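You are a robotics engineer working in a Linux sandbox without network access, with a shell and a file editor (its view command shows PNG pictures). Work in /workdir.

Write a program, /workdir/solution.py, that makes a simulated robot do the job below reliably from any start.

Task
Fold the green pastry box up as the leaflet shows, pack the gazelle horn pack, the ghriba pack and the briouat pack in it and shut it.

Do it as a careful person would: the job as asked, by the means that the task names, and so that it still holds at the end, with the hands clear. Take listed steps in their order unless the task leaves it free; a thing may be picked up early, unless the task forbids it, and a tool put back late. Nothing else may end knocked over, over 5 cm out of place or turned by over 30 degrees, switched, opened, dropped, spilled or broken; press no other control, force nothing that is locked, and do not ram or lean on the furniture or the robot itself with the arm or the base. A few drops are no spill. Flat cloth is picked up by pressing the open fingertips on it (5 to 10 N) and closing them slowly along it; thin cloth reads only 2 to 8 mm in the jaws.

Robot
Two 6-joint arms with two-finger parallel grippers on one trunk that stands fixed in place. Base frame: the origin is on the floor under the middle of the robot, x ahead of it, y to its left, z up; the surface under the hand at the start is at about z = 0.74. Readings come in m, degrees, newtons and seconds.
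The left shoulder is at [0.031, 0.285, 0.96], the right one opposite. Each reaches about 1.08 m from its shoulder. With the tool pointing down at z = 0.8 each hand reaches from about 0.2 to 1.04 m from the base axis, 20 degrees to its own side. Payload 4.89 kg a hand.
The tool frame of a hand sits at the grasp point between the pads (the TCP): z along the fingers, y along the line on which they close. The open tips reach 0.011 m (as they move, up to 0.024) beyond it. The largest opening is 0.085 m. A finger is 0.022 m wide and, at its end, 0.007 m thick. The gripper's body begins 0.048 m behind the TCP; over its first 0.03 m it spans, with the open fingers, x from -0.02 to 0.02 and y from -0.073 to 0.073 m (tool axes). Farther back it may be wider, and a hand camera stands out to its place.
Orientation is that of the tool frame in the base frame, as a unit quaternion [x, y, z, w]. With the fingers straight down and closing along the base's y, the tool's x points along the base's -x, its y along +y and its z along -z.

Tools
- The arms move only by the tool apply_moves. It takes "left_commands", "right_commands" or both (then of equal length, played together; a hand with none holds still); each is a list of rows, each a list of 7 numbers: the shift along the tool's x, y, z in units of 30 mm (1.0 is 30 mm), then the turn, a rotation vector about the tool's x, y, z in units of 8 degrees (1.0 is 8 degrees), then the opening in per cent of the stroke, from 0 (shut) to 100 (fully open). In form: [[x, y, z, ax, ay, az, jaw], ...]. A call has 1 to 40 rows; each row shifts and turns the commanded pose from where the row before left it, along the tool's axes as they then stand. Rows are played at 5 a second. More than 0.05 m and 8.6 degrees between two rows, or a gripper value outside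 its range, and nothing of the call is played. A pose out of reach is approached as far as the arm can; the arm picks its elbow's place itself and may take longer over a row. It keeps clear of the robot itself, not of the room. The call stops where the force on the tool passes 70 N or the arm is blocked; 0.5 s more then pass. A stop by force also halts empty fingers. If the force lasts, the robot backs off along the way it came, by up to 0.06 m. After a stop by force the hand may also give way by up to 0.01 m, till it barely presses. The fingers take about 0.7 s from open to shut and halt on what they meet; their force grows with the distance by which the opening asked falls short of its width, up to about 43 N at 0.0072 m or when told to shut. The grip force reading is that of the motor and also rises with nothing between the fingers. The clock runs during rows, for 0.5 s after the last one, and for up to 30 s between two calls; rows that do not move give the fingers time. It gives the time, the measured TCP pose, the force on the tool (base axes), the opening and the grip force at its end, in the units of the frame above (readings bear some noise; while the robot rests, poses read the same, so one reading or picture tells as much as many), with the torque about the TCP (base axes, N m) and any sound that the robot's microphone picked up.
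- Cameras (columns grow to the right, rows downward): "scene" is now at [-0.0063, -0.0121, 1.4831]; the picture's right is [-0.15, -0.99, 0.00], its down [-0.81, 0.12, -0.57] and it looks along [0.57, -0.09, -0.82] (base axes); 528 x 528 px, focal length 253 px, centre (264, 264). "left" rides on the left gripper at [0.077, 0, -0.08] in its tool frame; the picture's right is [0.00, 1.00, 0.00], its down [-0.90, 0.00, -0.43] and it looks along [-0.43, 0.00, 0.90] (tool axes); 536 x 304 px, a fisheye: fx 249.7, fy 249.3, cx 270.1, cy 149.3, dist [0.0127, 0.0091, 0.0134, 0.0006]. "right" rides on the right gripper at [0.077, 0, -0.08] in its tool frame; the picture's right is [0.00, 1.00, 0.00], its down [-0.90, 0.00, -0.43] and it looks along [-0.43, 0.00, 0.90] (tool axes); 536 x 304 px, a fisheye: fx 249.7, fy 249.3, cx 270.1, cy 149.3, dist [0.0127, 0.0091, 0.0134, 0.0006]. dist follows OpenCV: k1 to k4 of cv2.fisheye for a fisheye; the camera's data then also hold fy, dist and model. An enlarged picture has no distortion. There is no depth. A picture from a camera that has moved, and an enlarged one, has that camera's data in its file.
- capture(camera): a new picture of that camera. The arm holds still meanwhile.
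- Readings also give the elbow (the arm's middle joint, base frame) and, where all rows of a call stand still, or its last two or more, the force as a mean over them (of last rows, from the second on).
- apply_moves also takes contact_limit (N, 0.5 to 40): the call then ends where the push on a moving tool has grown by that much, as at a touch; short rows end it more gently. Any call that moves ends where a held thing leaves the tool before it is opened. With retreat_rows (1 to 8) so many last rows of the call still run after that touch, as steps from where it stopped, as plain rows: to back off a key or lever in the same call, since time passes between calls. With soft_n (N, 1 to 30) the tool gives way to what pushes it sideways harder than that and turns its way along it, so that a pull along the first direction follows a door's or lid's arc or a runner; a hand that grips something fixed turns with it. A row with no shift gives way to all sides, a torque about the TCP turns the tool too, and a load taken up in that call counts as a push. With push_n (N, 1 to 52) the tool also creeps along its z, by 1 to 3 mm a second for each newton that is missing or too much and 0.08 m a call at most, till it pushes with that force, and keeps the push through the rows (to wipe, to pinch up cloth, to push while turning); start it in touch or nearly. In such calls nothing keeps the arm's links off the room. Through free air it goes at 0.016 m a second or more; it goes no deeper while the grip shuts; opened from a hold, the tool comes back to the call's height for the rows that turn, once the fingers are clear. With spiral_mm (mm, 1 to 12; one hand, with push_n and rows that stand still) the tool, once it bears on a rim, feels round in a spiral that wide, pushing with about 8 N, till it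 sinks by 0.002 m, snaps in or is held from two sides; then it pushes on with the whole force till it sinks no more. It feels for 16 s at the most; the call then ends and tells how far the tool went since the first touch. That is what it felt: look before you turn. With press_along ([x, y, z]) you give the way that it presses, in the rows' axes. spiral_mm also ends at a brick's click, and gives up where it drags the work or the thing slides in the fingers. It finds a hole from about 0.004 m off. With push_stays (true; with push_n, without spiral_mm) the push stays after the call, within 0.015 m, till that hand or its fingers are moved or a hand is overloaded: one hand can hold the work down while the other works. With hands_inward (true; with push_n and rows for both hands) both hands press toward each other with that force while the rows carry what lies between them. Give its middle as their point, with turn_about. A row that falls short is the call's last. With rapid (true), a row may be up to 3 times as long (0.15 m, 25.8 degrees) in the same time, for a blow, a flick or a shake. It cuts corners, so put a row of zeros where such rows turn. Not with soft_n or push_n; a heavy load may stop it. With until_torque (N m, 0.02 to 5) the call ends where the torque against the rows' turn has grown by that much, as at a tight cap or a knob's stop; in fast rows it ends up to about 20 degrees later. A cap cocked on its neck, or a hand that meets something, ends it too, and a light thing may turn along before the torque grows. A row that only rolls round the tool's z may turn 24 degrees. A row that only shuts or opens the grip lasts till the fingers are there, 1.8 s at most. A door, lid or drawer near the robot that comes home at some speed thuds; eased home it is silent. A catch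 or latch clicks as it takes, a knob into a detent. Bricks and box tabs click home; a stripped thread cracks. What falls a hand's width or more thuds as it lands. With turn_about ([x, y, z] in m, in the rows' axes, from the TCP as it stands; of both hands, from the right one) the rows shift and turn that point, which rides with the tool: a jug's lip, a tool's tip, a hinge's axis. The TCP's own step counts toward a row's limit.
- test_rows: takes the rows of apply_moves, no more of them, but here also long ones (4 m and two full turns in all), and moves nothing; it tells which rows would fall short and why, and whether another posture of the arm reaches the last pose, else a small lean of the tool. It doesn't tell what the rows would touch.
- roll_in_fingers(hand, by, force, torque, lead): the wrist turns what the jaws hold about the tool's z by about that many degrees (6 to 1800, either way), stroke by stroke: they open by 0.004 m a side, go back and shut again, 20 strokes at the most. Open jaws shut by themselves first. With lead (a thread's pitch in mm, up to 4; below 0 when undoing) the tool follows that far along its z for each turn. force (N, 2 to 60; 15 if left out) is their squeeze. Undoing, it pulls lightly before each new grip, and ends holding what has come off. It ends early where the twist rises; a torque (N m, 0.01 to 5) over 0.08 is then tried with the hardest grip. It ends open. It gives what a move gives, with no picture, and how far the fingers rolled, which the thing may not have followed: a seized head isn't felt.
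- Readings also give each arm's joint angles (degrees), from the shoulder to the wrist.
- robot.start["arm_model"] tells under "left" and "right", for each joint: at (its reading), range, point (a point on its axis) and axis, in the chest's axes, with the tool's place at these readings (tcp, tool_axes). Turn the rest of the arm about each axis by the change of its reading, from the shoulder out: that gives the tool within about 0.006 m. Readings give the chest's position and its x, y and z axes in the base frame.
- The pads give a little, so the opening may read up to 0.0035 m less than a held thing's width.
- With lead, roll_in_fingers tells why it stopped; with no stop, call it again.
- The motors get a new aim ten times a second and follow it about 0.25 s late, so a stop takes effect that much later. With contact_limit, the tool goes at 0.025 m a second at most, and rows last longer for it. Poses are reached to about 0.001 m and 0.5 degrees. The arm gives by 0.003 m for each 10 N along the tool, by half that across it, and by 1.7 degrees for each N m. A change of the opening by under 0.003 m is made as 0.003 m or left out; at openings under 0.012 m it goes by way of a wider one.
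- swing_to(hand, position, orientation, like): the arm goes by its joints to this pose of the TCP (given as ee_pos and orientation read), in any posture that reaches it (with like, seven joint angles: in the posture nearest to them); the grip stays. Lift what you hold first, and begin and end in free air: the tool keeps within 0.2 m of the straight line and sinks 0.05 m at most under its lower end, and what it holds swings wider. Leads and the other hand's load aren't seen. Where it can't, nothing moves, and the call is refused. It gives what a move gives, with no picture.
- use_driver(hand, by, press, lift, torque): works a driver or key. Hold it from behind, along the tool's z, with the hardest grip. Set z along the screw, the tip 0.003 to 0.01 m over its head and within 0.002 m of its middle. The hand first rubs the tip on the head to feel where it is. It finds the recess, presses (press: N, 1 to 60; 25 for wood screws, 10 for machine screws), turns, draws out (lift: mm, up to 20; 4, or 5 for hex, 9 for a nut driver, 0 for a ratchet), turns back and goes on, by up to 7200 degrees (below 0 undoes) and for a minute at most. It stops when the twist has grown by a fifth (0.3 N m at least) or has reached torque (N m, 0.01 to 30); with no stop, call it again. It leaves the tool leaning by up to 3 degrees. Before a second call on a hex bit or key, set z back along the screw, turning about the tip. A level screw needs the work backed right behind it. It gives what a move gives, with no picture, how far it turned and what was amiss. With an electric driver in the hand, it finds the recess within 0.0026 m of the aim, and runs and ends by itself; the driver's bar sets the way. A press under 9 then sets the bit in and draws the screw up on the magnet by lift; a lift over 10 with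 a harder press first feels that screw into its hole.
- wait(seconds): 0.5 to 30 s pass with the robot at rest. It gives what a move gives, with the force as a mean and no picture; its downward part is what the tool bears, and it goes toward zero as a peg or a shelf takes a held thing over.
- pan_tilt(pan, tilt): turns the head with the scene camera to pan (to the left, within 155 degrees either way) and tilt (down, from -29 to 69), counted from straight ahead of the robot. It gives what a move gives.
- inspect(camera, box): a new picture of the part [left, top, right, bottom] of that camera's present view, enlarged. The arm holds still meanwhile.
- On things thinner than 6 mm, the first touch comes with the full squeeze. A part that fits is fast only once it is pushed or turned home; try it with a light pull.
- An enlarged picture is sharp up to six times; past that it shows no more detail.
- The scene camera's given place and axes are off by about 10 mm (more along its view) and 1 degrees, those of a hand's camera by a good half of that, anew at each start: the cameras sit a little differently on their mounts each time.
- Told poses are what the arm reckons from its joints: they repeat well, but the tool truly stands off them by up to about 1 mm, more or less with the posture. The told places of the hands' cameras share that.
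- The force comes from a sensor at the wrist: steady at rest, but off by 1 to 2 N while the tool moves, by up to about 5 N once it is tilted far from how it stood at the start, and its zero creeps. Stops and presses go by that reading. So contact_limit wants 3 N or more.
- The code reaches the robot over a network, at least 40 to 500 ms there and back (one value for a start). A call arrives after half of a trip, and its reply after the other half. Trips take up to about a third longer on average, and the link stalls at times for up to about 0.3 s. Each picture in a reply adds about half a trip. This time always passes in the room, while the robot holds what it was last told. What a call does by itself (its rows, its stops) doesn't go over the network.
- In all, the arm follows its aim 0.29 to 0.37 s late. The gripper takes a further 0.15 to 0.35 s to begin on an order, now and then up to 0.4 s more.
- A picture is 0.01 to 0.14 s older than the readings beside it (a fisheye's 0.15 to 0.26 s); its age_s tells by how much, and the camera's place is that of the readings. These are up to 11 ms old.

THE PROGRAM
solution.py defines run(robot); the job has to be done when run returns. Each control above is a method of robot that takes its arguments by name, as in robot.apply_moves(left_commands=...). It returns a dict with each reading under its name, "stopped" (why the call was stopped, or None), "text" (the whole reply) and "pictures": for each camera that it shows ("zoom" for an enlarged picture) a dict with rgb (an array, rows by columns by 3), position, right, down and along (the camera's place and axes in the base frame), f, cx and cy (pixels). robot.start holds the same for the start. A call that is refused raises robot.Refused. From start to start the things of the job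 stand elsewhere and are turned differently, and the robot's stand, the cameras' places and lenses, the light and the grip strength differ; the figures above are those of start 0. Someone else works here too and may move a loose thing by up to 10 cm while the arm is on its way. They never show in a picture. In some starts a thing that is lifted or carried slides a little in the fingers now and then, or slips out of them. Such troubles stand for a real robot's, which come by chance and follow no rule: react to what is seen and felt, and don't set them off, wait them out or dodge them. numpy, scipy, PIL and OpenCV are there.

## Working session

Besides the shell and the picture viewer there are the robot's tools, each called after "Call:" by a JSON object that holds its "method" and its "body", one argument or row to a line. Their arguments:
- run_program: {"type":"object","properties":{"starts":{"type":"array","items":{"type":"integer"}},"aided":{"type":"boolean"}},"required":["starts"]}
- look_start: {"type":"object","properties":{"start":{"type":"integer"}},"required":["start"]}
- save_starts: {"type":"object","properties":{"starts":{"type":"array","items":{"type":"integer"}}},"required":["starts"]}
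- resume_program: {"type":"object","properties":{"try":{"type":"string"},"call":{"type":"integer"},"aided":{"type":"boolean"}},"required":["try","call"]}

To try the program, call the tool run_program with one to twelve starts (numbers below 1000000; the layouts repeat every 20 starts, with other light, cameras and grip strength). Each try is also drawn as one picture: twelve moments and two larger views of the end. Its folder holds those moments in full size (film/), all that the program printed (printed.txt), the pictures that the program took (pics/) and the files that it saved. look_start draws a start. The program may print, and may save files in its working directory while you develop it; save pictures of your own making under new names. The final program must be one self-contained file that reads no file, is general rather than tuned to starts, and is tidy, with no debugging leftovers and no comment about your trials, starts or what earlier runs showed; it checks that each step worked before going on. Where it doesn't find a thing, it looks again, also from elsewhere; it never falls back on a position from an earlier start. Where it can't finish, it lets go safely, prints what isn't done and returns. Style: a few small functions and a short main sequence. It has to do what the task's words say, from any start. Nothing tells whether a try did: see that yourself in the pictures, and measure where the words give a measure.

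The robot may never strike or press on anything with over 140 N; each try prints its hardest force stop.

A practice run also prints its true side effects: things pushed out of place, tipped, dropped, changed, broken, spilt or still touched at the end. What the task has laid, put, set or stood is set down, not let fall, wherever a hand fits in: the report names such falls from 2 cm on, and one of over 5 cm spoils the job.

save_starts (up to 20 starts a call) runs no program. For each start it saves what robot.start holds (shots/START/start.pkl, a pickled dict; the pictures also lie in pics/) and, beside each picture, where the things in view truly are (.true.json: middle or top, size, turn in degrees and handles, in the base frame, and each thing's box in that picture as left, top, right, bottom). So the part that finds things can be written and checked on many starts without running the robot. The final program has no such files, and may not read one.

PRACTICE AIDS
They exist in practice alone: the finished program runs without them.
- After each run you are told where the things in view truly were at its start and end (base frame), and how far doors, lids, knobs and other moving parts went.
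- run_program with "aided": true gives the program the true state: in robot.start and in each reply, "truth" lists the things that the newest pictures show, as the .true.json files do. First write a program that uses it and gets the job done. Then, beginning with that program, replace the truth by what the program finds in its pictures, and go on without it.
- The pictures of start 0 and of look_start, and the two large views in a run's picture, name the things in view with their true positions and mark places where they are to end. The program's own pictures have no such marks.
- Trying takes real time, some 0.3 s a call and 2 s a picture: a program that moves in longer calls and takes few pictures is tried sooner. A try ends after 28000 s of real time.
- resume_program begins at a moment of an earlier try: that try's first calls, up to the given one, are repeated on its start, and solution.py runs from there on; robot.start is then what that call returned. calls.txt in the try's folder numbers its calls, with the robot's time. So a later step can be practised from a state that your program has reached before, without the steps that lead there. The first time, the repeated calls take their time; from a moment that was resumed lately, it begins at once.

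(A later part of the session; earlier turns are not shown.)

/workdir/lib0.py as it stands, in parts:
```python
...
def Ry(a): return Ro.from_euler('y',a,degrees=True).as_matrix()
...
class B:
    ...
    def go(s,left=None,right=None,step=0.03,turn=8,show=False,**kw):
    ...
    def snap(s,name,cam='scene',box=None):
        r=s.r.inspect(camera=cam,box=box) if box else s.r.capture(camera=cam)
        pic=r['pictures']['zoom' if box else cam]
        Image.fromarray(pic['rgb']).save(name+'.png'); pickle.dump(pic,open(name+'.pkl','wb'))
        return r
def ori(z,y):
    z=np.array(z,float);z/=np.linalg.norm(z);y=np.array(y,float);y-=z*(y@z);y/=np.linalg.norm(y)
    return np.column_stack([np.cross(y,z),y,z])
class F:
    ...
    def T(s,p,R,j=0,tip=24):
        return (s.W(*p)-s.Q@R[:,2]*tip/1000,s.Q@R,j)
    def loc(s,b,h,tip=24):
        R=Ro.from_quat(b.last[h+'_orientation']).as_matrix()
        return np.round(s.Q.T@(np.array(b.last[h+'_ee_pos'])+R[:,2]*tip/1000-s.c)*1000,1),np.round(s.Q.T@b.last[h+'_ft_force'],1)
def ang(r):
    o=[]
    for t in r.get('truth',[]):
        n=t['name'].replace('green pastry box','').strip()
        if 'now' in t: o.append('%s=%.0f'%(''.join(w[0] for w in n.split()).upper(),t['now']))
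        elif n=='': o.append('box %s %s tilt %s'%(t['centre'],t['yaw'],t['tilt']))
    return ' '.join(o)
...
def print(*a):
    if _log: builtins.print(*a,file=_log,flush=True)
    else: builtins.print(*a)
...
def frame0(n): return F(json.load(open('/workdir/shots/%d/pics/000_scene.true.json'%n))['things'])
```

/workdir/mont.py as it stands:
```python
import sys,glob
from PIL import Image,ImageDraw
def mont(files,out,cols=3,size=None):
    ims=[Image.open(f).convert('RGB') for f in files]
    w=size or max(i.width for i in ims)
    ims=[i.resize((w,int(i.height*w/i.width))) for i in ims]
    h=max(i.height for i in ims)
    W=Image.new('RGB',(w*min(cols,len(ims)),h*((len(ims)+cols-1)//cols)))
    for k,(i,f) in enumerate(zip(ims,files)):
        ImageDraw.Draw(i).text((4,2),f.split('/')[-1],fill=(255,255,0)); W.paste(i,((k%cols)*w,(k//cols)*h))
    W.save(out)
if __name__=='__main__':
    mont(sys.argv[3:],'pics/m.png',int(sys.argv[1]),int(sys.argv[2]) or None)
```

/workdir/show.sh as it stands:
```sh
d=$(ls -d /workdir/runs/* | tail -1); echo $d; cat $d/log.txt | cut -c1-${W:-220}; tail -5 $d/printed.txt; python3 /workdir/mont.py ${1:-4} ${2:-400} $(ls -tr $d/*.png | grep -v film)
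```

```bash
cd /workdir; W=900 ./show.sh 4 350 | grep -v STOP
```

```text
/workdir/runs/011_start18
table_touch [-229.6  120.     0.2] [-0.2  0.2  1. ] 
table0 [-229.5  120.     0.1] [ 1.4 -1.9  6.8] 
table10 [-230.1  112.    -0. ] [-0.4  3.6  5.6] 
table30 [-230.    91.3   -0. ] [-0.6  3.4  5.2] 
table0 [-229.9  118.3    0.2] [ 0.4 -5.7  8.8] 
open_touch [ 0.6 20.6  2.7] [-0.3  0.4  0.9] 
open0 [ 0.2 20.3  2.5] [1.1 0.3 6.1] box [0.595, -0.073, 0.741] -87.0 tilt 0 BW=0 FW=0 
open10 [-0.4 11.2  2.6] [-0.6  2.9  5.8] box [0.588, -0.073, 0.741] -87.0 tilt 0 BW=0 FW=0 
open30 [-0.1 -8.9  2.6] [-1.6  2.5  6.5] box [0.573, -0.075, 0.741] -87.0 tilt 0 BW=0 FW=0 
open0 [ 0.2 18.9  2.2] [-0.7 -4.4  8.7] box [0.593, -0.074, 0.741] -87.0 tilt 0 BW=0 FW=0 
closed_touch [-0.2 19.9  3.1] [-0.3 -0.6  0.8] 
closed0 [-0.2 19.9  3. ] [-1.7 -1.6  6.3] box [0.593, -0.074, 0.741] -87.0 tilt 0 BW=0 FW=0 
closed10 [ 0.1 11.7  2.8] [-0.5  3.2  5.9] box [0.59, -0.075, 0.741] -87.0 tilt 0 BW=0 FW=0 L
closed30 [ 0.2 -8.3  3. ] [-2.2  2.7  7.3] box [0.581, -0.076, 0.741] -87.0 tilt 0 BW=0 FW=0 
closed0 [ 0.5 19.4  2.9] [-0.  -4.3  8.8] box [0.595, -0.077, 0.741] -87.0 tilt 0 BW=0 FW=0 
tiltY_touch [-0.1 20.9  4.5] [-0.1 -0.3  0.9] 
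tiltY0 [-0.1 20.7  4. ] [-3.   0.1  5.5] box [0.595, -0.077, 0.741] -87.0 tilt 0 BW=0 FW=0 
tiltY10 [ 0.  11.1  4. ] [-0.8  2.1  4.2] box [0.591, -0.078, 0.741] -87.0 tilt 0 BW=0 FW=0 
tiltY30 [ 0.2 -9.   3.9] [-1.4  2.   5.1] box [0.582, -0.079, 0.741] -87.0 tilt 0 BW=0 FW=0 
tiltY0 [-0.4 19.5  3.9] [-1.1 -4.4  8.4] box [0.598, -0.082, 0.741] -87.0 tilt 0 BW=0 FW=0 
openY_touch [ 0.4 20.2  2.7] [-0.6  0.1  1.3] 
openY0 [ 0.3 20.2  2.6] [-1.2 -1.5  6.5] box [0.598, -0.082, 0.741] -87.0 tilt 0 BW=-0 FW=0
openY10 [ 0.  12.1  2.1] [-0.4  2.8  5.7] box [0.595, -0.082, 0.741] -87.0 tilt 0 BW=0 FW=0 
openY30 [-0.  -8.5  2.2] [-0.6  3.   6. ] box [0.583, -0.083, 0.741] -87.0 tilt 0 BW=0 FW=0 
openY0 [ 0.4 19.5  2.3] [-0.7 -4.4  8.5] box [0.598, -0.083, 0.741] -87.0 tilt 0 BW=-0 FW=0
right hand would fall short: row 9, 10, 11 (row 9: the arm would meet the robot's body; short by 0.007 m and 1.0 degrees; no clear posture reaches the last pose from here; it does with the tool turned by [-12.0, 2.0, -8.0] degrees about the base axes)
dict_keys(['stopped', 'text', 'right hand would fall short', 'truth', 'pictures'])
```

```bash
cd /workdir; cat > solution.py <<'E'
import sys,os; sys.path.insert(0,'/workdir')
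from lib0 import *
def run(robot):
    b=B(robot); f=frame0(18)
    b.j['left']=80;b.j['right']=0
    RR=ori([0,0,-1],[0,1,0])
    if RR[0,0]<0: RR=ori([0,0,-1],[0,-1,0])
    pt=np.array([-11,0,24.])
    P=lambda x,z,R=RR,y=0: f.P((x,y,z),R,0,pt)
    def rep(n,pic=True):
        r=b.snap(n,'scene',[220,190,380,350]) if pic else {}
        print(n,*f.L(b,'right',pt),' '.join(a for a in ang(r).split() if a[0]=='R' or a[:2]=='FW')); return r
    b.go(right=[f.T((40,-125,40),RR),P(215,40),P(215,5)])
    b.go(right=[P(215,0.4)],step=0.002)
    for x in (211,210,209,208,207,206):
        b.go(right=[P(x,0.4)]); rep('a%d'%x,0)
        if f.loc(b,'right')[1][0]>3: break
    r=x-98.3
    arc=lambda a,r=r: P(98.3+r*np.cos(np.radians(a)),0.4+r*np.sin(np.radians(a)))
    b.go(right=[arc(a) for a in (2,4,6,8,10)]); rep('10')
    b.go(right=[arc(a) for a in (13,16,20)]); rep('20')
    b.go(right=[arc(a) for a in (24,28,32,36,40)]); rep('40')
    b.go(right=[arc(40,r+15),P(235,60)]); rep('rel')
    robot.wait(seconds=5);rep('rel2')
    RT=Ry(35)@RR
    b.go(right=[P(235,12,RT),P(200,12,RT)]); rep('under')
    for a in (60,90):
        b.go(right=[P(98.3+40*np.cos(np.radians(a))+2,40*np.sin(np.radians(a)),RT)],step=0.01);robot.wait(seconds=0.5); rep('u%d'%a)
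        b.go(right=[P(200,12,RT)]); rep('r%d'%a)
    robot.wait(seconds=20);rep('rel3')
E
```

```text
(no output)
```

Call:
{"method": "resume_program", "body": {
  "try": "006_start18",
  "call": 4,
  "aided": true
}}

```text
start 18: the program ran to its end; ended at 71 s after 31 calls; force stops 0; side effects: feast box is still touched; picture: runs/012_start18/film.png
truly, at the start (base frame, m): green pastry box middle [0.596, -0.073, 0.741], turned -87.0 degrees; gazelle horn pack middle [0.672, -0.34, 0.749], turned -107.0 degrees; green pastry box inside top [0.599, -0.073, 0.743], turned -87.0 degrees; ghriba pack middle [0.608, 0.231, 0.749], turned -75.0 degrees; briouat pack middle [0.824, -0.28, 0.749], turned 44.0 degrees; green pastry box left inner wall middle [0.585, 0.111, 0.741], turned to 0.0 degrees (shut 90.0, open 0.0); green pastry box left wall top middle [0.587, 0.081, 0.741], turned to 0.0 degrees (shut 90.0, open 0.0); green pastry box left outer wall middle [0.588, 0.052, 0.741], turned to -0.0 degrees (shut 90.0, open 0.0); green pastry box left front ear middle [0.505, 0.043, 0.741], turned to -0.0 degrees (shut 90.0, open 0.0); green pastry box left back ear middle [0.673, 0.052, 0.741], turned to 0.0 degrees (shut 90.0, open 0.0); green pastry box right inner wall middle [0.606, -0.257, 0.741], turned to 0.0 degrees (shut 90.0, open 0.0); green pastry box right wall top middle [0.604, -0.228, 0.741], turned to 0.0 degrees (shut 90.0, open 0.0); green pastry box right back ear middle [0.686, -0.189, 0.741], turned to 0.0 degrees (shut 90.0, open 0.0); green pastry box right outer wall middle [0.603, -0.198, 0.741], turned to -0.0 degrees (shut 90.0, open 0.0); green pastry box right lid wing middle [0.772, -0.17, 0.741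], turned to 0.0 degrees (shut 90.0, open 0.0); green pastry box left lid wing middle [0.76, 0.043, 0.741], turned to 0.0 degrees (shut 90.0, open 0.0)
truly, at the end (base frame, m): green pastry box middle [0.596, -0.073, 0.741], turned -87.0 degrees; gazelle horn pack middle [0.672, -0.34, 0.749], turned -107.0 degrees; green pastry box inside top [0.6, -0.073, 0.743], turned -87.0 degrees; ghriba pack middle [0.608, 0.231, 0.749], turned -75.0 degrees; briouat pack middle [0.824, -0.28, 0.749], turned 44.0 degrees; green pastry box right inner wall middle [0.606, -0.257, 0.742], turned to -0.0 degrees (shut 90.0, open 0.0); green pastry box left outer wall middle [0.589, 0.052, 0.742], turned to 0.1 degrees (shut 90.0, open 0.0); green pastry box right wall top middle [0.604, -0.228, 0.742], turned to -0.2 degrees (shut 90.0, open 0.0); green pastry box left wall top middle [0.587, 0.082, 0.742], turned to -0.0 degrees (shut 90.0, open 0.0); green pastry box right outer wall middle [0.603, -0.198, 0.742], turned to 0.1 degrees (shut 90.0, open 0.0); green pastry box front wall middle [0.511, -0.078, 0.742], turned to 0.0 degrees (shut 90.0, open 0.0); green pastry box back wall middle [0.681, -0.068, 0.741], turned to 0.0 degrees (shut 90.0, open 0.0); green pastry box left front ear middle [0.505, 0.043, 0.742], turned to 0.0 degrees (shut 90.0, open 0.0); green pastry box left back ear middle [0.673, 0.052, 0.742], turned to 0.0 degrees (shut 90.0, open 0.0); green pastry box left inner wall middle [0.585, 0.111, 0.742], turned to -0.0 degrees (shut 90.0, open 0.0); green pastry box right back ear middle [0.687, -0.189, 0.742], turned to -0.0 degrees (shut 90.0, open 0.0)
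truly, parts that move: green pastry box left inner wall turns from 90 (shut) to 0 (open) degrees: 0 at the start, 0 to 0 on the way, -0 at the end; green pastry box left wall top turns from 90 (shut) to 0 (open) degrees: 0 at the start, 0 to 0 on the way, -0 at the end; green pastry box left outer wall turns from 90 (shut) to 0 (open) degrees: -0 at the start, -0 to 0.1 on the way, 0.1 at the end; green pastry box left front ear turns from 90 (shut) to 0 (open) degrees: -0 at the start, -0 to -0 on the way, 0 at the end; green pastry box left back ear turns from 90 (shut) to 0 (open) degrees: 0 at the start, 0 to 0 on the way, 0 at the end; green pastry box right inner wall turns from 90 (shut) to 0 (open) degrees: 0 at the start, -0.4 to 8.5 on the way, -0 at the end; green pastry box right wall top turns from 90 (shut) to 0 (open) degrees: 0 at the start, -0.4 to 9.3 on the way, -0.2 at the end; green pastry box right back ear turns from 90 (shut) to 0 (open) degrees: 0 at the start, 0 to 0 on the way, -0 at the end
```

```bash
cd /workdir; W=170 ./show.sh 4 350
```

```text
/workdir/runs/012_start18
a211 [211.3  -0.6   0.6] [-0.3 -0.5  0.7] 
a210 [210.4  -0.8  -0.1] [ 0.2 -0.1  0.3] 
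a209 [209.4  -0.6   0.4] [-0.  -0.2  0.1] 
a208 [209.3  -0.2   0.2] [2.3 0.2 1.4] 
a207 [209.3  -0.3   0.4] [ 5.1 -0.3  0.5] 
10 [207.4  -0.5  19. ] [ 5.5  0.3 -0.1] RIW=5 RWT=5 ROW=5 FW=0 RBE=-0
20 [201.8  -0.3  37.1] [3.3 0.2 0.3] RIW=8 RWT=9 ROW=11 FW=0 RBE=-0
40 [182.1  -0.1  70.3] [-0.2 -0.1 -0.7] RIW=-0 RWT=-0 FW=0 ROW=1 RBE=-0
rel [235.3  -0.3  60. ] [-0.3  0.2  1. ] RIW=-0 FW=0 RWT=-0 ROW=1 RBE=-0
rel2 [235.3  -0.3  60. ] [-0.3  0.2  1. ] RIW=-0 FW=0 RWT=-0 ROW=0 RBE=-0
under [200.9  -0.3  12.6] [ 0.2 -0.4  3.8] RIW=-0 RWT=-0 ROW=0 FW=0 RBE=-0
u60 [120.8  -0.8  34.6] [-1.4 -0.   1.2] RWT=-0 ROW=0 RIW=-0 RFE=0 RBE=-0 FW=0
r60 [200.3  -0.8  12.5] [-2.3 -0.4  4.1] RIW=-0 RWT=-0 ROW=0 FW=0 RFE=0
u90 [101.3  -0.3  40.4] [-1.8 -0.2  1.8] ROW=0 RWT=-0 RIW=-0 RBE=-0 RFE=0 FW=0
r90 [200.5  -0.5  12.3] [-1.4  0.5  1.8] RIW=-0 RWT=-0 ROW=0 FW=0 RBE=-0
rel3 [200.5  -0.5  12.3] [-1.4  0.5  1.8] RIW=-0 RWT=-0 ROW=0 FW=0 RBE=-0
```

View /workdir/pics/m.png

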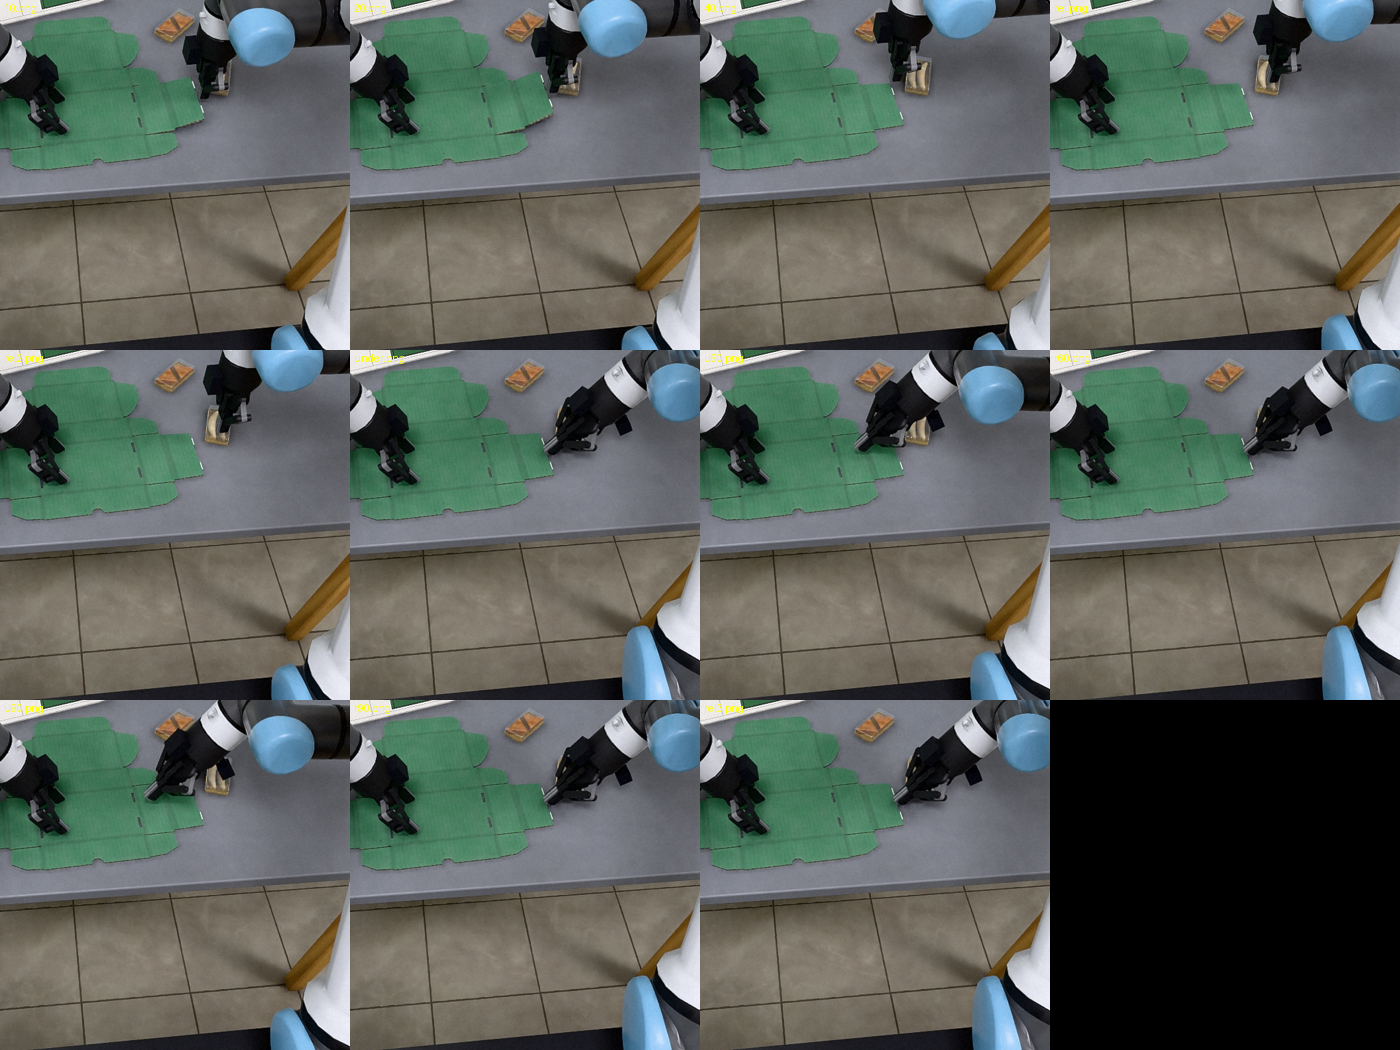

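```bash
cd /workdir; cat > solution.py <<'E'
import sys,os; sys.path.insert(0,'/workdir')
from lib0 import *
def run(robot):
    b=B(robot); f=frame0(18)
    b.j['left']=80;b.j['right']=0
    RR=ori([0,0,-1],[0,1,0])
    if RR[0,0]<0: RR=ori([0,0,-1],[0,-1,0])
    pt=np.array([-11,0,24.])
    P=lambda x,z,R=RR,y=0: f.P((x,y,z),R,0,pt)
    def rep(n,pic=True):
        m=robot.wait(seconds=1)['right_mean force']
        r=b.snap(n,'scene',[220,190,380,350]) if pic else {}
        print(n,f.L(b,'right',pt)[0],f.Q.T@m,' '.join(a for a in ang(r).split() if a[:3] in('RIW','RWT','ROW'))); return r
    b.go(right=[f.T((40,-125,40),RR),P(215,40),P(215,5)])
    b.go(right=[P(215,0.4)],step=0.002)
    b.go(right=[P(211,0.4),P(209,0.4),P(207,0.4),P(207,0.4),P(206.8,4),P(206,9),P(205,14),P(203.5,19),P(201.5,24),P(199,29),P(195,33),P(190,35),P(184,35),P(175,33)]); rep('a')
    b.go(right=[P(160,25)],step=0.005); rep('b')
    RT=Ry(30)@RR
    b.go(right=[P(140,22,RT)],step=0.005); rep('c')
    b.go(right=[P(190,14,RT)],step=0.01); rep('rc')
    for a in (60,90,110):
        b.go(right=[P(125,14,RT),P(98.3+40*np.cos(np.radians(a))+1.5,40*np.sin(np.radians(a)),Ry(a/2+5)@RR)],step=0.01); rep('u%d'%a)
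        b.go(right=[P(150,20,RT)],step=0.01); rep('r%d'%a)
    robot.wait(seconds=20);rep('rel3')
E
```

```text
(no output)
```

Call:
{"method": "resume_program", "body": {
  "try": "006_start18",
  "call": 4,
  "aided": true
}}

```text
start 18: the program ran to its end; ended at 81 s after 35 calls; force stops 0; side effects: feast box is still touched; feast box right inner is still touched; picture: runs/013_start18/film.png
truly, at the start (base frame, m): green pastry box middle [0.596, -0.073, 0.741], turned -87.0 degrees; gazelle horn pack middle [0.672, -0.34, 0.749], turned -107.0 degrees; green pastry box inside top [0.599, -0.073, 0.743], turned -87.0 degrees; ghriba pack middle [0.608, 0.231, 0.749], turned -75.0 degrees; briouat pack middle [0.824, -0.28, 0.749], turned 44.0 degrees; green pastry box left inner wall middle [0.585, 0.111, 0.741], turned to 0.0 degrees (shut 90.0, open 0.0); green pastry box left wall top middle [0.587, 0.081, 0.741], turned to 0.0 degrees (shut 90.0, open 0.0); green pastry box left outer wall middle [0.588, 0.052, 0.741], turned to -0.0 degrees (shut 90.0, open 0.0); green pastry box left front ear middle [0.505, 0.043, 0.741], turned to -0.0 degrees (shut 90.0, open 0.0); green pastry box left back ear middle [0.673, 0.052, 0.741], turned to 0.0 degrees (shut 90.0, open 0.0); green pastry box right inner wall middle [0.606, -0.257, 0.741], turned to 0.0 degrees (shut 90.0, open 0.0); green pastry box right wall top middle [0.604, -0.228, 0.741], turned to 0.0 degrees (shut 90.0, open 0.0); green pastry box right back ear middle [0.686, -0.189, 0.741], turned to 0.0 degrees (shut 90.0, open 0.0); green pastry box right outer wall middle [0.603, -0.198, 0.741], turned to -0.0 degrees (shut 90.0, open 0.0); green pastry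 box right lid wing middle [0.772, -0.17, 0.741], turned to 0.0 degrees (shut 90.0, open 0.0); green pastry box left lid wing middle [0.76, 0.043, 0.741], turned to 0.0 degrees (shut 90.0, open 0.0)
truly, at the end (base frame, m): green pastry box middle [0.599, -0.118, 0.742], turned -87.0 degrees; gazelle horn pack middle [0.672, -0.34, 0.749], turned -107.0 degrees; green pastry box inside top [0.603, -0.118, 0.743], turned -87.0 degrees; ghriba pack middle [0.608, 0.231, 0.749], turned -75.0 degrees; briouat pack middle [0.825, -0.285, 0.749], turned 46.0 degrees; green pastry box left outer wall middle [0.592, 0.007, 0.742], turned to 0.7 degrees (shut 90.0, open 0.0); green pastry box right inner wall middle [0.607, -0.253, 0.754], turned to 152.9 degrees (shut 90.0, open 0.0); green pastry box right outer wall middle [0.606, -0.243, 0.742], turned to -0.8 degrees (shut 90.0, open 0.0); green pastry box right wall top middle [0.608, -0.273, 0.741], turned to -0.6 degrees (shut 90.0, open 0.0); green pastry box left wall top middle [0.59, 0.036, 0.742], turned to -0.1 degrees (shut 90.0, open 0.0); green pastry box left front ear middle [0.508, -0.002, 0.742], turned to 0.6 degrees (shut 90.0, open 0.0); green pastry box left back ear middle [0.676, 0.007, 0.742], turned to 0.8 degrees (shut 90.0, open 0.0); green pastry box right front ear middle [0.522, -0.244, 0.743], turned to 0.5 degrees (shut 90.0, open 0.0); green pastry box left inner wall middle [0.588, 0.066, 0.742], turned to -0.1 degrees (shut 90.0, open 0.0); green pastry box right back ear middle [0.69, -0.234, 0.742], turned to 0.5 degrees (shut 90.0, open 0.0); green pastry box front wall middle [0.514, -0.123, 0.742], turned to 0.6 degrees (shut 90.0, open 0.0)
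truly, parts that move: green pastry box left inner wall turns from 90 (shut) to 0 (open) degrees: 0 at the start, -0.1 to 0 on the way, -0.1 at the end; green pastry box left wall top turns from 90 (shut) to 0 (open) degrees: 0 at the start, -0.1 to 0 on the way, -0.1 at the end; green pastry box left outer wall turns from 90 (shut) to 0 (open) degrees: -0 at the start, -0 to 0.7 on the way, 0.7 at the end; green pastry box left front ear turns from 90 (shut) to 0 (open) degrees: -0 at the start, -0 to 0.6 on the way, 0.6 at the end; green pastry box left back ear turns from 90 (shut) to 0 (open) degrees: 0 at the start, 0 to 0.9 on the way, 0.8 at the end; green pastry box right inner wall turns from 90 (shut) to 0 (open) degrees: 0 at the start, 0 to 152.9 on the way, 152.9 at the end; green pastry box right wall top turns from 90 (shut) to 0 (open) degrees: 0 at the start, -0.6 to 14.7 on the way, -0.6 at the end; green pastry box right back ear turns from 90 (shut) to 0 (open) degrees: 0 at the start, 0 to 0.5 on the way, 0.5 at the end
```

```bash
cd /workdir; W=170 ./show.sh 4 350
```

```text
/workdir/runs/013_start18
a [181.7   0.5  45. ] [17.7 -5.  28.7] RIW=62 RWT=0 ROW=-0
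b [160.9  -0.9  25.1] [2.  0.  0.6] RIW=66 RWT=15 ROW=6
c [140.8  -0.6  23.2] [1.7 1.  2.5] RIW=119 RWT=14 ROW=3
rc [190.3  -0.5  14.1] [-1.5  0.2  1.5] RIW=65 RWT=6 ROW=-0
u60 [120.8  -0.2  33.7] [-1.   0.5  2.6] RIW=130 RWT=10 ROW=0
r60 [151.   -0.4  19.4] [0.4 1.3 2. ] RIW=106 RWT=8 ROW=-0
u90 [100.4  -0.   38.9] [-0.9  0.5  2.5] RIW=146 ROW=0 RWT=11
r90 [150.6  -0.2  19.5] [-0.5  1.1  2.5] RIW=108 RWT=6 ROW=-0
u110 [87.2 -0.2 37.1] [-2.5  0.2  2.3] RIW=145 ROW=-0 RWT=9
r110 [133.9  -0.8  29.1] [-50.2  -1.7  30. ] RIW=152 ROW=-1 RWT=-1
rel3 [133.9  -0.8  29.1] [-48.7  -1.7  28.6] RIW=153 ROW=-1 RWT=-1
```

View /workdir/pics/m.png

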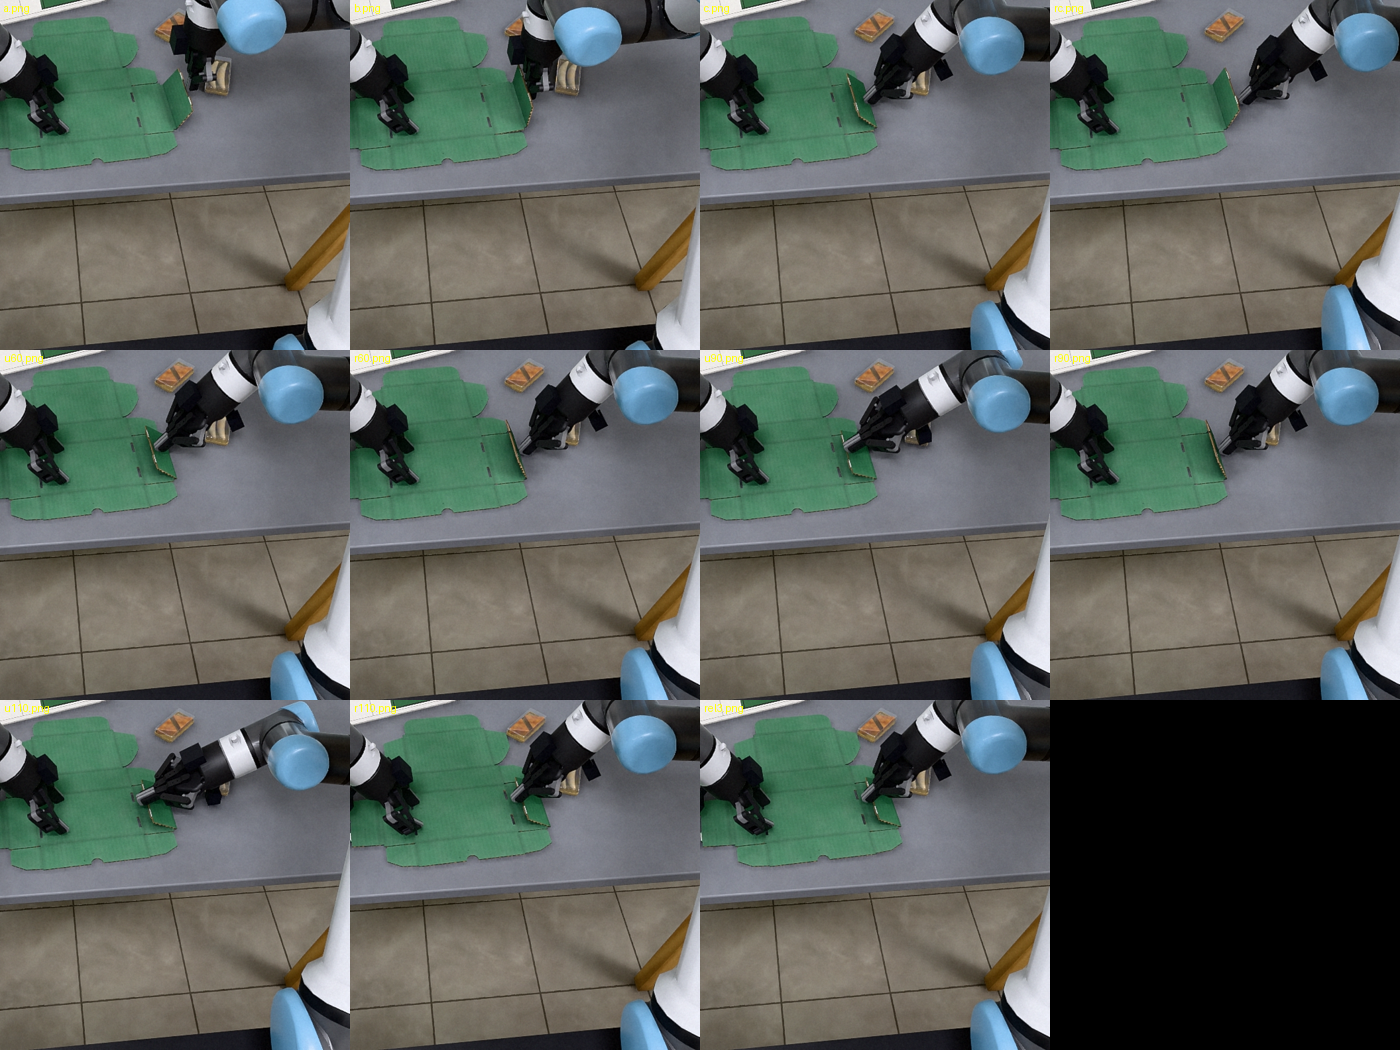

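```bash
cd /workdir; sed -n 5,14p runs/013_start18/calls.txt; cat > solution.py <<'E'
import sys,os; sys.path.insert(0,'/workdir')
from lib0 import *
def run(robot):
    b=B(robot); f=frame0(18)
    b.j['left']=80;b.j['right']=0
    RR=ori([0,0,-1],[0,1,0])
    if RR[0,0]<0: RR=ori([0,0,-1],[0,-1,0])
    pt=np.array([-11,0,24.])
    P=lambda x,z,R=RR,y=0: f.P((x,y,z),R,0,pt)
    def rep(n,pic=True):
        m=robot.wait(seconds=0.6)['right_mean force']
        r=b.snap(n,'scene',[220,190,380,350]) if pic else {}
        print(n,f.L(b,'right',pt)[0],f.Q.T@m,' '.join(sorted(a for a in ang(r).split() if a[:3] in('RIW','RWT','ROW')))); return r
    def A(a,r=38):
        a=np.radians(a); return P(155+r*np.cos(a)+1.5*np.sin(a),3+r*np.sin(a)-1.5*np.cos(a))
    b.go(right=[P(215,25)],step=0.01); rep('r')
    b.go(right=[P(190,25),P(158,30)],step=0.01); rep('p90')
    b.go(right=[P(215,25)],step=0.01); rep('r90')
    for a in (110,130,130,150,165,175):
        b.go(right=[P(158,36)]+[A(x) for x in range(100,a,10)]+[A(a)],step=0.012); rep('p%d'%a)
        b.go(right=[A(x) for x in range(a-10,89,-10)]+[P(200,38)],step=0.012); rep('r%d'%a)
    robot.wait(seconds=25);rep('later')
    a=175
    b.go(right=[P(158,36)]+[A(x) for x in range(100,a,10)]+[A(a)],step=0.012); robot.wait(seconds=20); rep('h%d'%a)
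    b.go(right=[A(x) for x in range(a-10,89,-10)]+[P(200,38)],step=0.012); rep('rh%d'%a)
    b.go(right=[P(200,70),P(100,70),P(100,30)])
    for x in (150,170):
        b.go(right=[P(x,30)],step=0.01); rep('back%d'%x)
        b.go(right=[P(100,30)],step=0.01); rep('rb%d'%x)
E
```

```text
5 12.4 s apply_moves
6 13.9 s apply_moves
7 17.6 s apply_moves
8 19.2 s wait
9 19.5 s inspect
10 21.4 s apply_moves
11 23.1 s wait
12 23.3 s inspect
13 25.2 s apply_moves
14 26.9 s wait
```

Call:
{"method": "resume_program", "body": {
  "try": "013_start18",
  "call": 10,
  "aided": true
}}

```text
start 18: the program ran to its end; ended at 166 s after 68 calls; force stops 0; side effects: feast box is still touched; picture: runs/014_start18/film.png
truly, at the start (base frame, m): green pastry box middle [0.596, -0.073, 0.741], turned -87.0 degrees; gazelle horn pack middle [0.672, -0.34, 0.749], turned -107.0 degrees; green pastry box inside top [0.599, -0.073, 0.743], turned -87.0 degrees; ghriba pack middle [0.608, 0.231, 0.749], turned -75.0 degrees; briouat pack middle [0.824, -0.28, 0.749], turned 44.0 degrees; green pastry box left inner wall middle [0.585, 0.111, 0.741], turned to 0.0 degrees (shut 90.0, open 0.0); green pastry box left wall top middle [0.587, 0.081, 0.741], turned to 0.0 degrees (shut 90.0, open 0.0); green pastry box left outer wall middle [0.588, 0.052, 0.741], turned to -0.0 degrees (shut 90.0, open 0.0); green pastry box left front ear middle [0.505, 0.043, 0.741], turned to -0.0 degrees (shut 90.0, open 0.0); green pastry box left back ear middle [0.673, 0.052, 0.741], turned to 0.0 degrees (shut 90.0, open 0.0); green pastry box right inner wall middle [0.606, -0.257, 0.741], turned to 0.0 degrees (shut 90.0, open 0.0); green pastry box right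 wall top middle [0.604, -0.228, 0.741], turned to 0.0 degrees (shut 90.0, open 0.0); green pastry box right back ear middle [0.686, -0.189, 0.741], turned to 0.0 degrees (shut 90.0, open 0.0); green pastry box right outer wall middle [0.603, -0.198, 0.741], turned to -0.0 degrees (shut 90.0, open 0.0); green pastry box right lid wing middle [0.772, -0.17, 0.741], turned to 0.0 degrees (shut 90.0, open 0.0); green pastry box left lid wing middle [0.76, 0.043, 0.741], turned to 0.0 degrees (shut 90.0, open 0.0)
truly, at the end (base frame, m): green pastry box middle [0.596, -0.072, 0.741], turned -87.0 degrees; gazelle horn pack middle [0.672, -0.34, 0.749], turned -107.0 degrees; green pastry box inside top [0.6, -0.072, 0.743], turned -87.0 degrees; ghriba pack middle [0.608, 0.231, 0.749], turned -75.0 degrees; briouat pack middle [0.824, -0.28, 0.749], turned 44.0 degrees; green pastry box right outer wall middle [0.604, -0.197, 0.741], turned to -0.0 degrees (shut 90.0, open 0.0); green pastry box right inner wall middle [0.606, -0.24, 0.766], turned to 60.0 degrees (shut 90.0, open 0.0); green pastry box right wall top middle [0.605, -0.227, 0.742], turned to 6.7 degrees (shut 90.0, open 0.0); green pastry box left outer wall middle [0.589, 0.053, 0.742], turned to 0.1 degrees (shut 90.0, open 0.0); green pastry box right back ear middle [0.688, -0.188, 0.742], turned to -0.0 degrees (shut 90.0, open 0.0); green pastry box right front ear middle [0.519, -0.198, 0.742], turned to 0.0 degrees (shut 90.0, open 0.0); green pastry box left wall top middle [0.587, 0.083, 0.742], turned to -0.0 degrees (shut 90.0, open 0.0); green pastry box front wall middle [0.511, -0.077, 0.742], turned to 0.1 degrees (shut 90.0, open 0.0); green pastry box back wall middle [0.682, -0.067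, 0.741], turned to 0.0 degrees (shut 90.0, open 0.0); green pastry box left front ear middle [0.505, 0.044, 0.742], turned to 0.0 degrees (shut 90.0, open 0.0); green pastry box left back ear middle [0.673, 0.054, 0.742], turned to 0.0 degrees (shut 90.0, open 0.0)
truly, parts that move: green pastry box left inner wall turns from 90 (shut) to 0 (open) degrees: 0 at the start, 0 to 0 on the way, -0 at the end; green pastry box left wall top turns from 90 (shut) to 0 (open) degrees: 0 at the start, 0 to 0 on the way, -0 at the end; green pastry box left outer wall turns from 90 (shut) to 0 (open) degrees: -0 at the start, -0 to 0.1 on the way, 0.1 at the end; green pastry box left front ear turns from 90 (shut) to 0 (open) degrees: -0 at the start, -0 to -0 on the way, 0 at the end; green pastry box left back ear turns from 90 (shut) to 0 (open) degrees: 0 at the start, 0 to 0 on the way, 0 at the end; green pastry box right inner wall turns from 90 (shut) to 0 (open) degrees: 0 at the start, 0 to 154.5 on the way, 60 at the end; green pastry box right wall top turns from 90 (shut) to 0 (open) degrees: 0 at the start, 0 to 22 on the way, 6.7 at the end; green pastry box right back ear turns from 90 (shut) to 0 (open) degrees: 0 at the start, 0 to 0 on the way, -0 at the end
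```

```bash
cd /workdir; W=170 ./show.sh 6 250
```

```text
/workdir/runs/014_start18
r [214.1  -0.3  25.1] [-0.9 -0.4 -0. ] RIW=34 ROW=1 RWT=5
p90 [157.6   0.1  30.5] [2.9 0.1 1.4] RIW=68 ROW=6 RWT=15
r90 [214.4   0.2  24.5] [-1.1 -0.2  0.6] RIW=37 ROW=1 RWT=5
p110 [143.3   0.   39.4] [ 3.8 -1.1  0.3] RIW=92 ROW=11 RWT=16
r110 [199.4   0.6  37. ] [-0.5 -0.5  0.6] RIW=48 ROW=1 RWT=6
p130 [131.5   0.2  32.8] [ 2.2 -0.8  0.8] RIW=118 ROW=6 RWT=15
r130 [199.6   0.3  37.2] [-0.4 -0.5 -0. ] RIW=64 ROW=1 RWT=6
p130 [131.5   0.3  32.1] [ 1.8 -0.   0.8] RIW=120 ROW=5 RWT=13
r130 [199.7   0.4  36.6] [-0.3 -0.2  0.1] RIW=68 ROW=1 RWT=6
p150 [122.4   0.4  22.8] [0.6 0.7 1.6] RIW=140 ROW=2 RWT=13
r150 [199.7   0.2  36.1] [-0.8  0.   0.6] RIW=78 ROW=-0 RWT=6
p165 [118.5   0.5  13.7] [0.6 0.7 1.7] RIW=154 ROW=-0 RWT=12
r165 [200.1   0.4  37. ] [-0.1 -0.4  0.1] RIW=88 ROW=0 RWT=6
p175 [116.9   0.5   8.1] [1.2 0.3 3.7] RIW=154 ROW=-0 RWT=22
r175 [199.9  -0.1  36.5] [-0.3  0.2  0.1] RIW=91 ROW=0 RWT=8
later [199.9  -0.1  36.5] [-0.3  0.1  0.1] RIW=91 ROW=0 RWT=8
h175 [116.9   0.5   8. ] [0.9 0.2 2.8] RIW=154 ROW=-0 RWT=22
rh175 [199.5   0.5  36.6] [-0.1 -0.1 -0.1] RIW=92 ROW=0 RWT=10
back150 [149.    0.4  29.9] [-0.6 -0.3  0.5] RIW=56 ROW=-0 RWT=5
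rb150 [100.2   0.4  29.7] [-0.2 -0.5  0.5] RIW=74 ROW=-0 RWT=7
back170 [169.4   0.9  29.6] [-0.7 -0.2  0.7] RIW=34 ROW=-0 RWT=3
rb170 [100.3   1.   30.2] [0.4 0.2 0.1] RIW=60 ROW=-0 RWT=7
```

```bash
cd /workdir; cat > rect.py <<'E'
import pickle,numpy as np,cv2
from PIL import Image,ImageDraw
def proj(pic,P):
    d=P-np.array(pic['position']); x,y,z=d@pic['right'],d@pic['down'],d@pic['along']
    if pic.get('model')=='fisheye':
        r=np.hypot(x,y);th=np.arctan2(r,z);k=pic['dist'];td=th*(1+k[0]*th**2+k[1]*th**4+k[2]*th**6+k[3]*th**8)/np.maximum(r,1e-9)
        return pic['f']*x*td+pic['cx'],pic['fy']*y*td+pic['cy']
    return pic['f']*x/z+pic['cx'],pic['f']*y/z+pic['cy']
def top(pic,x0,x1,y0,y1,res,z=0.74):
    X,Y=np.meshgrid(np.arange(x1,x0,-res),np.arange(y1,y0,-res),indexing='ij')
    u,v=proj(pic,np.stack([X,Y,X*0+z],-1))
    return cv2.remap(pic['rgb'],u.astype('f4'),v.astype('f4'),cv2.INTER_LINEAR)
if __name__=='__main__':
  W=Image.new('RGB',(4*400,5*250))
  for s in range(20):
    st=pickle.load(open('shots/%d/start.pkl'%s,'rb'))
    im=Image.fromarray(top(st['pictures']['scene'],0.2,1.2,-0.8,0.8,0.004));d=ImageDraw.Draw(im)
    for x in (0.4,0.6,0.8,1.0): d.line([0,(1.2-x)/0.004,400,(1.2-x)/0.004],fill=(255,0,0))
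    d.line([200,0,200,250],fill=(255,0,0));d.text((3,3),str(s),fill=(255,255,0))
    W.paste(im,((s%4)*400,(s//4)*250))
  W.save('pics/all.png')
E
python3 rect.py
```

```text
(no output)
```

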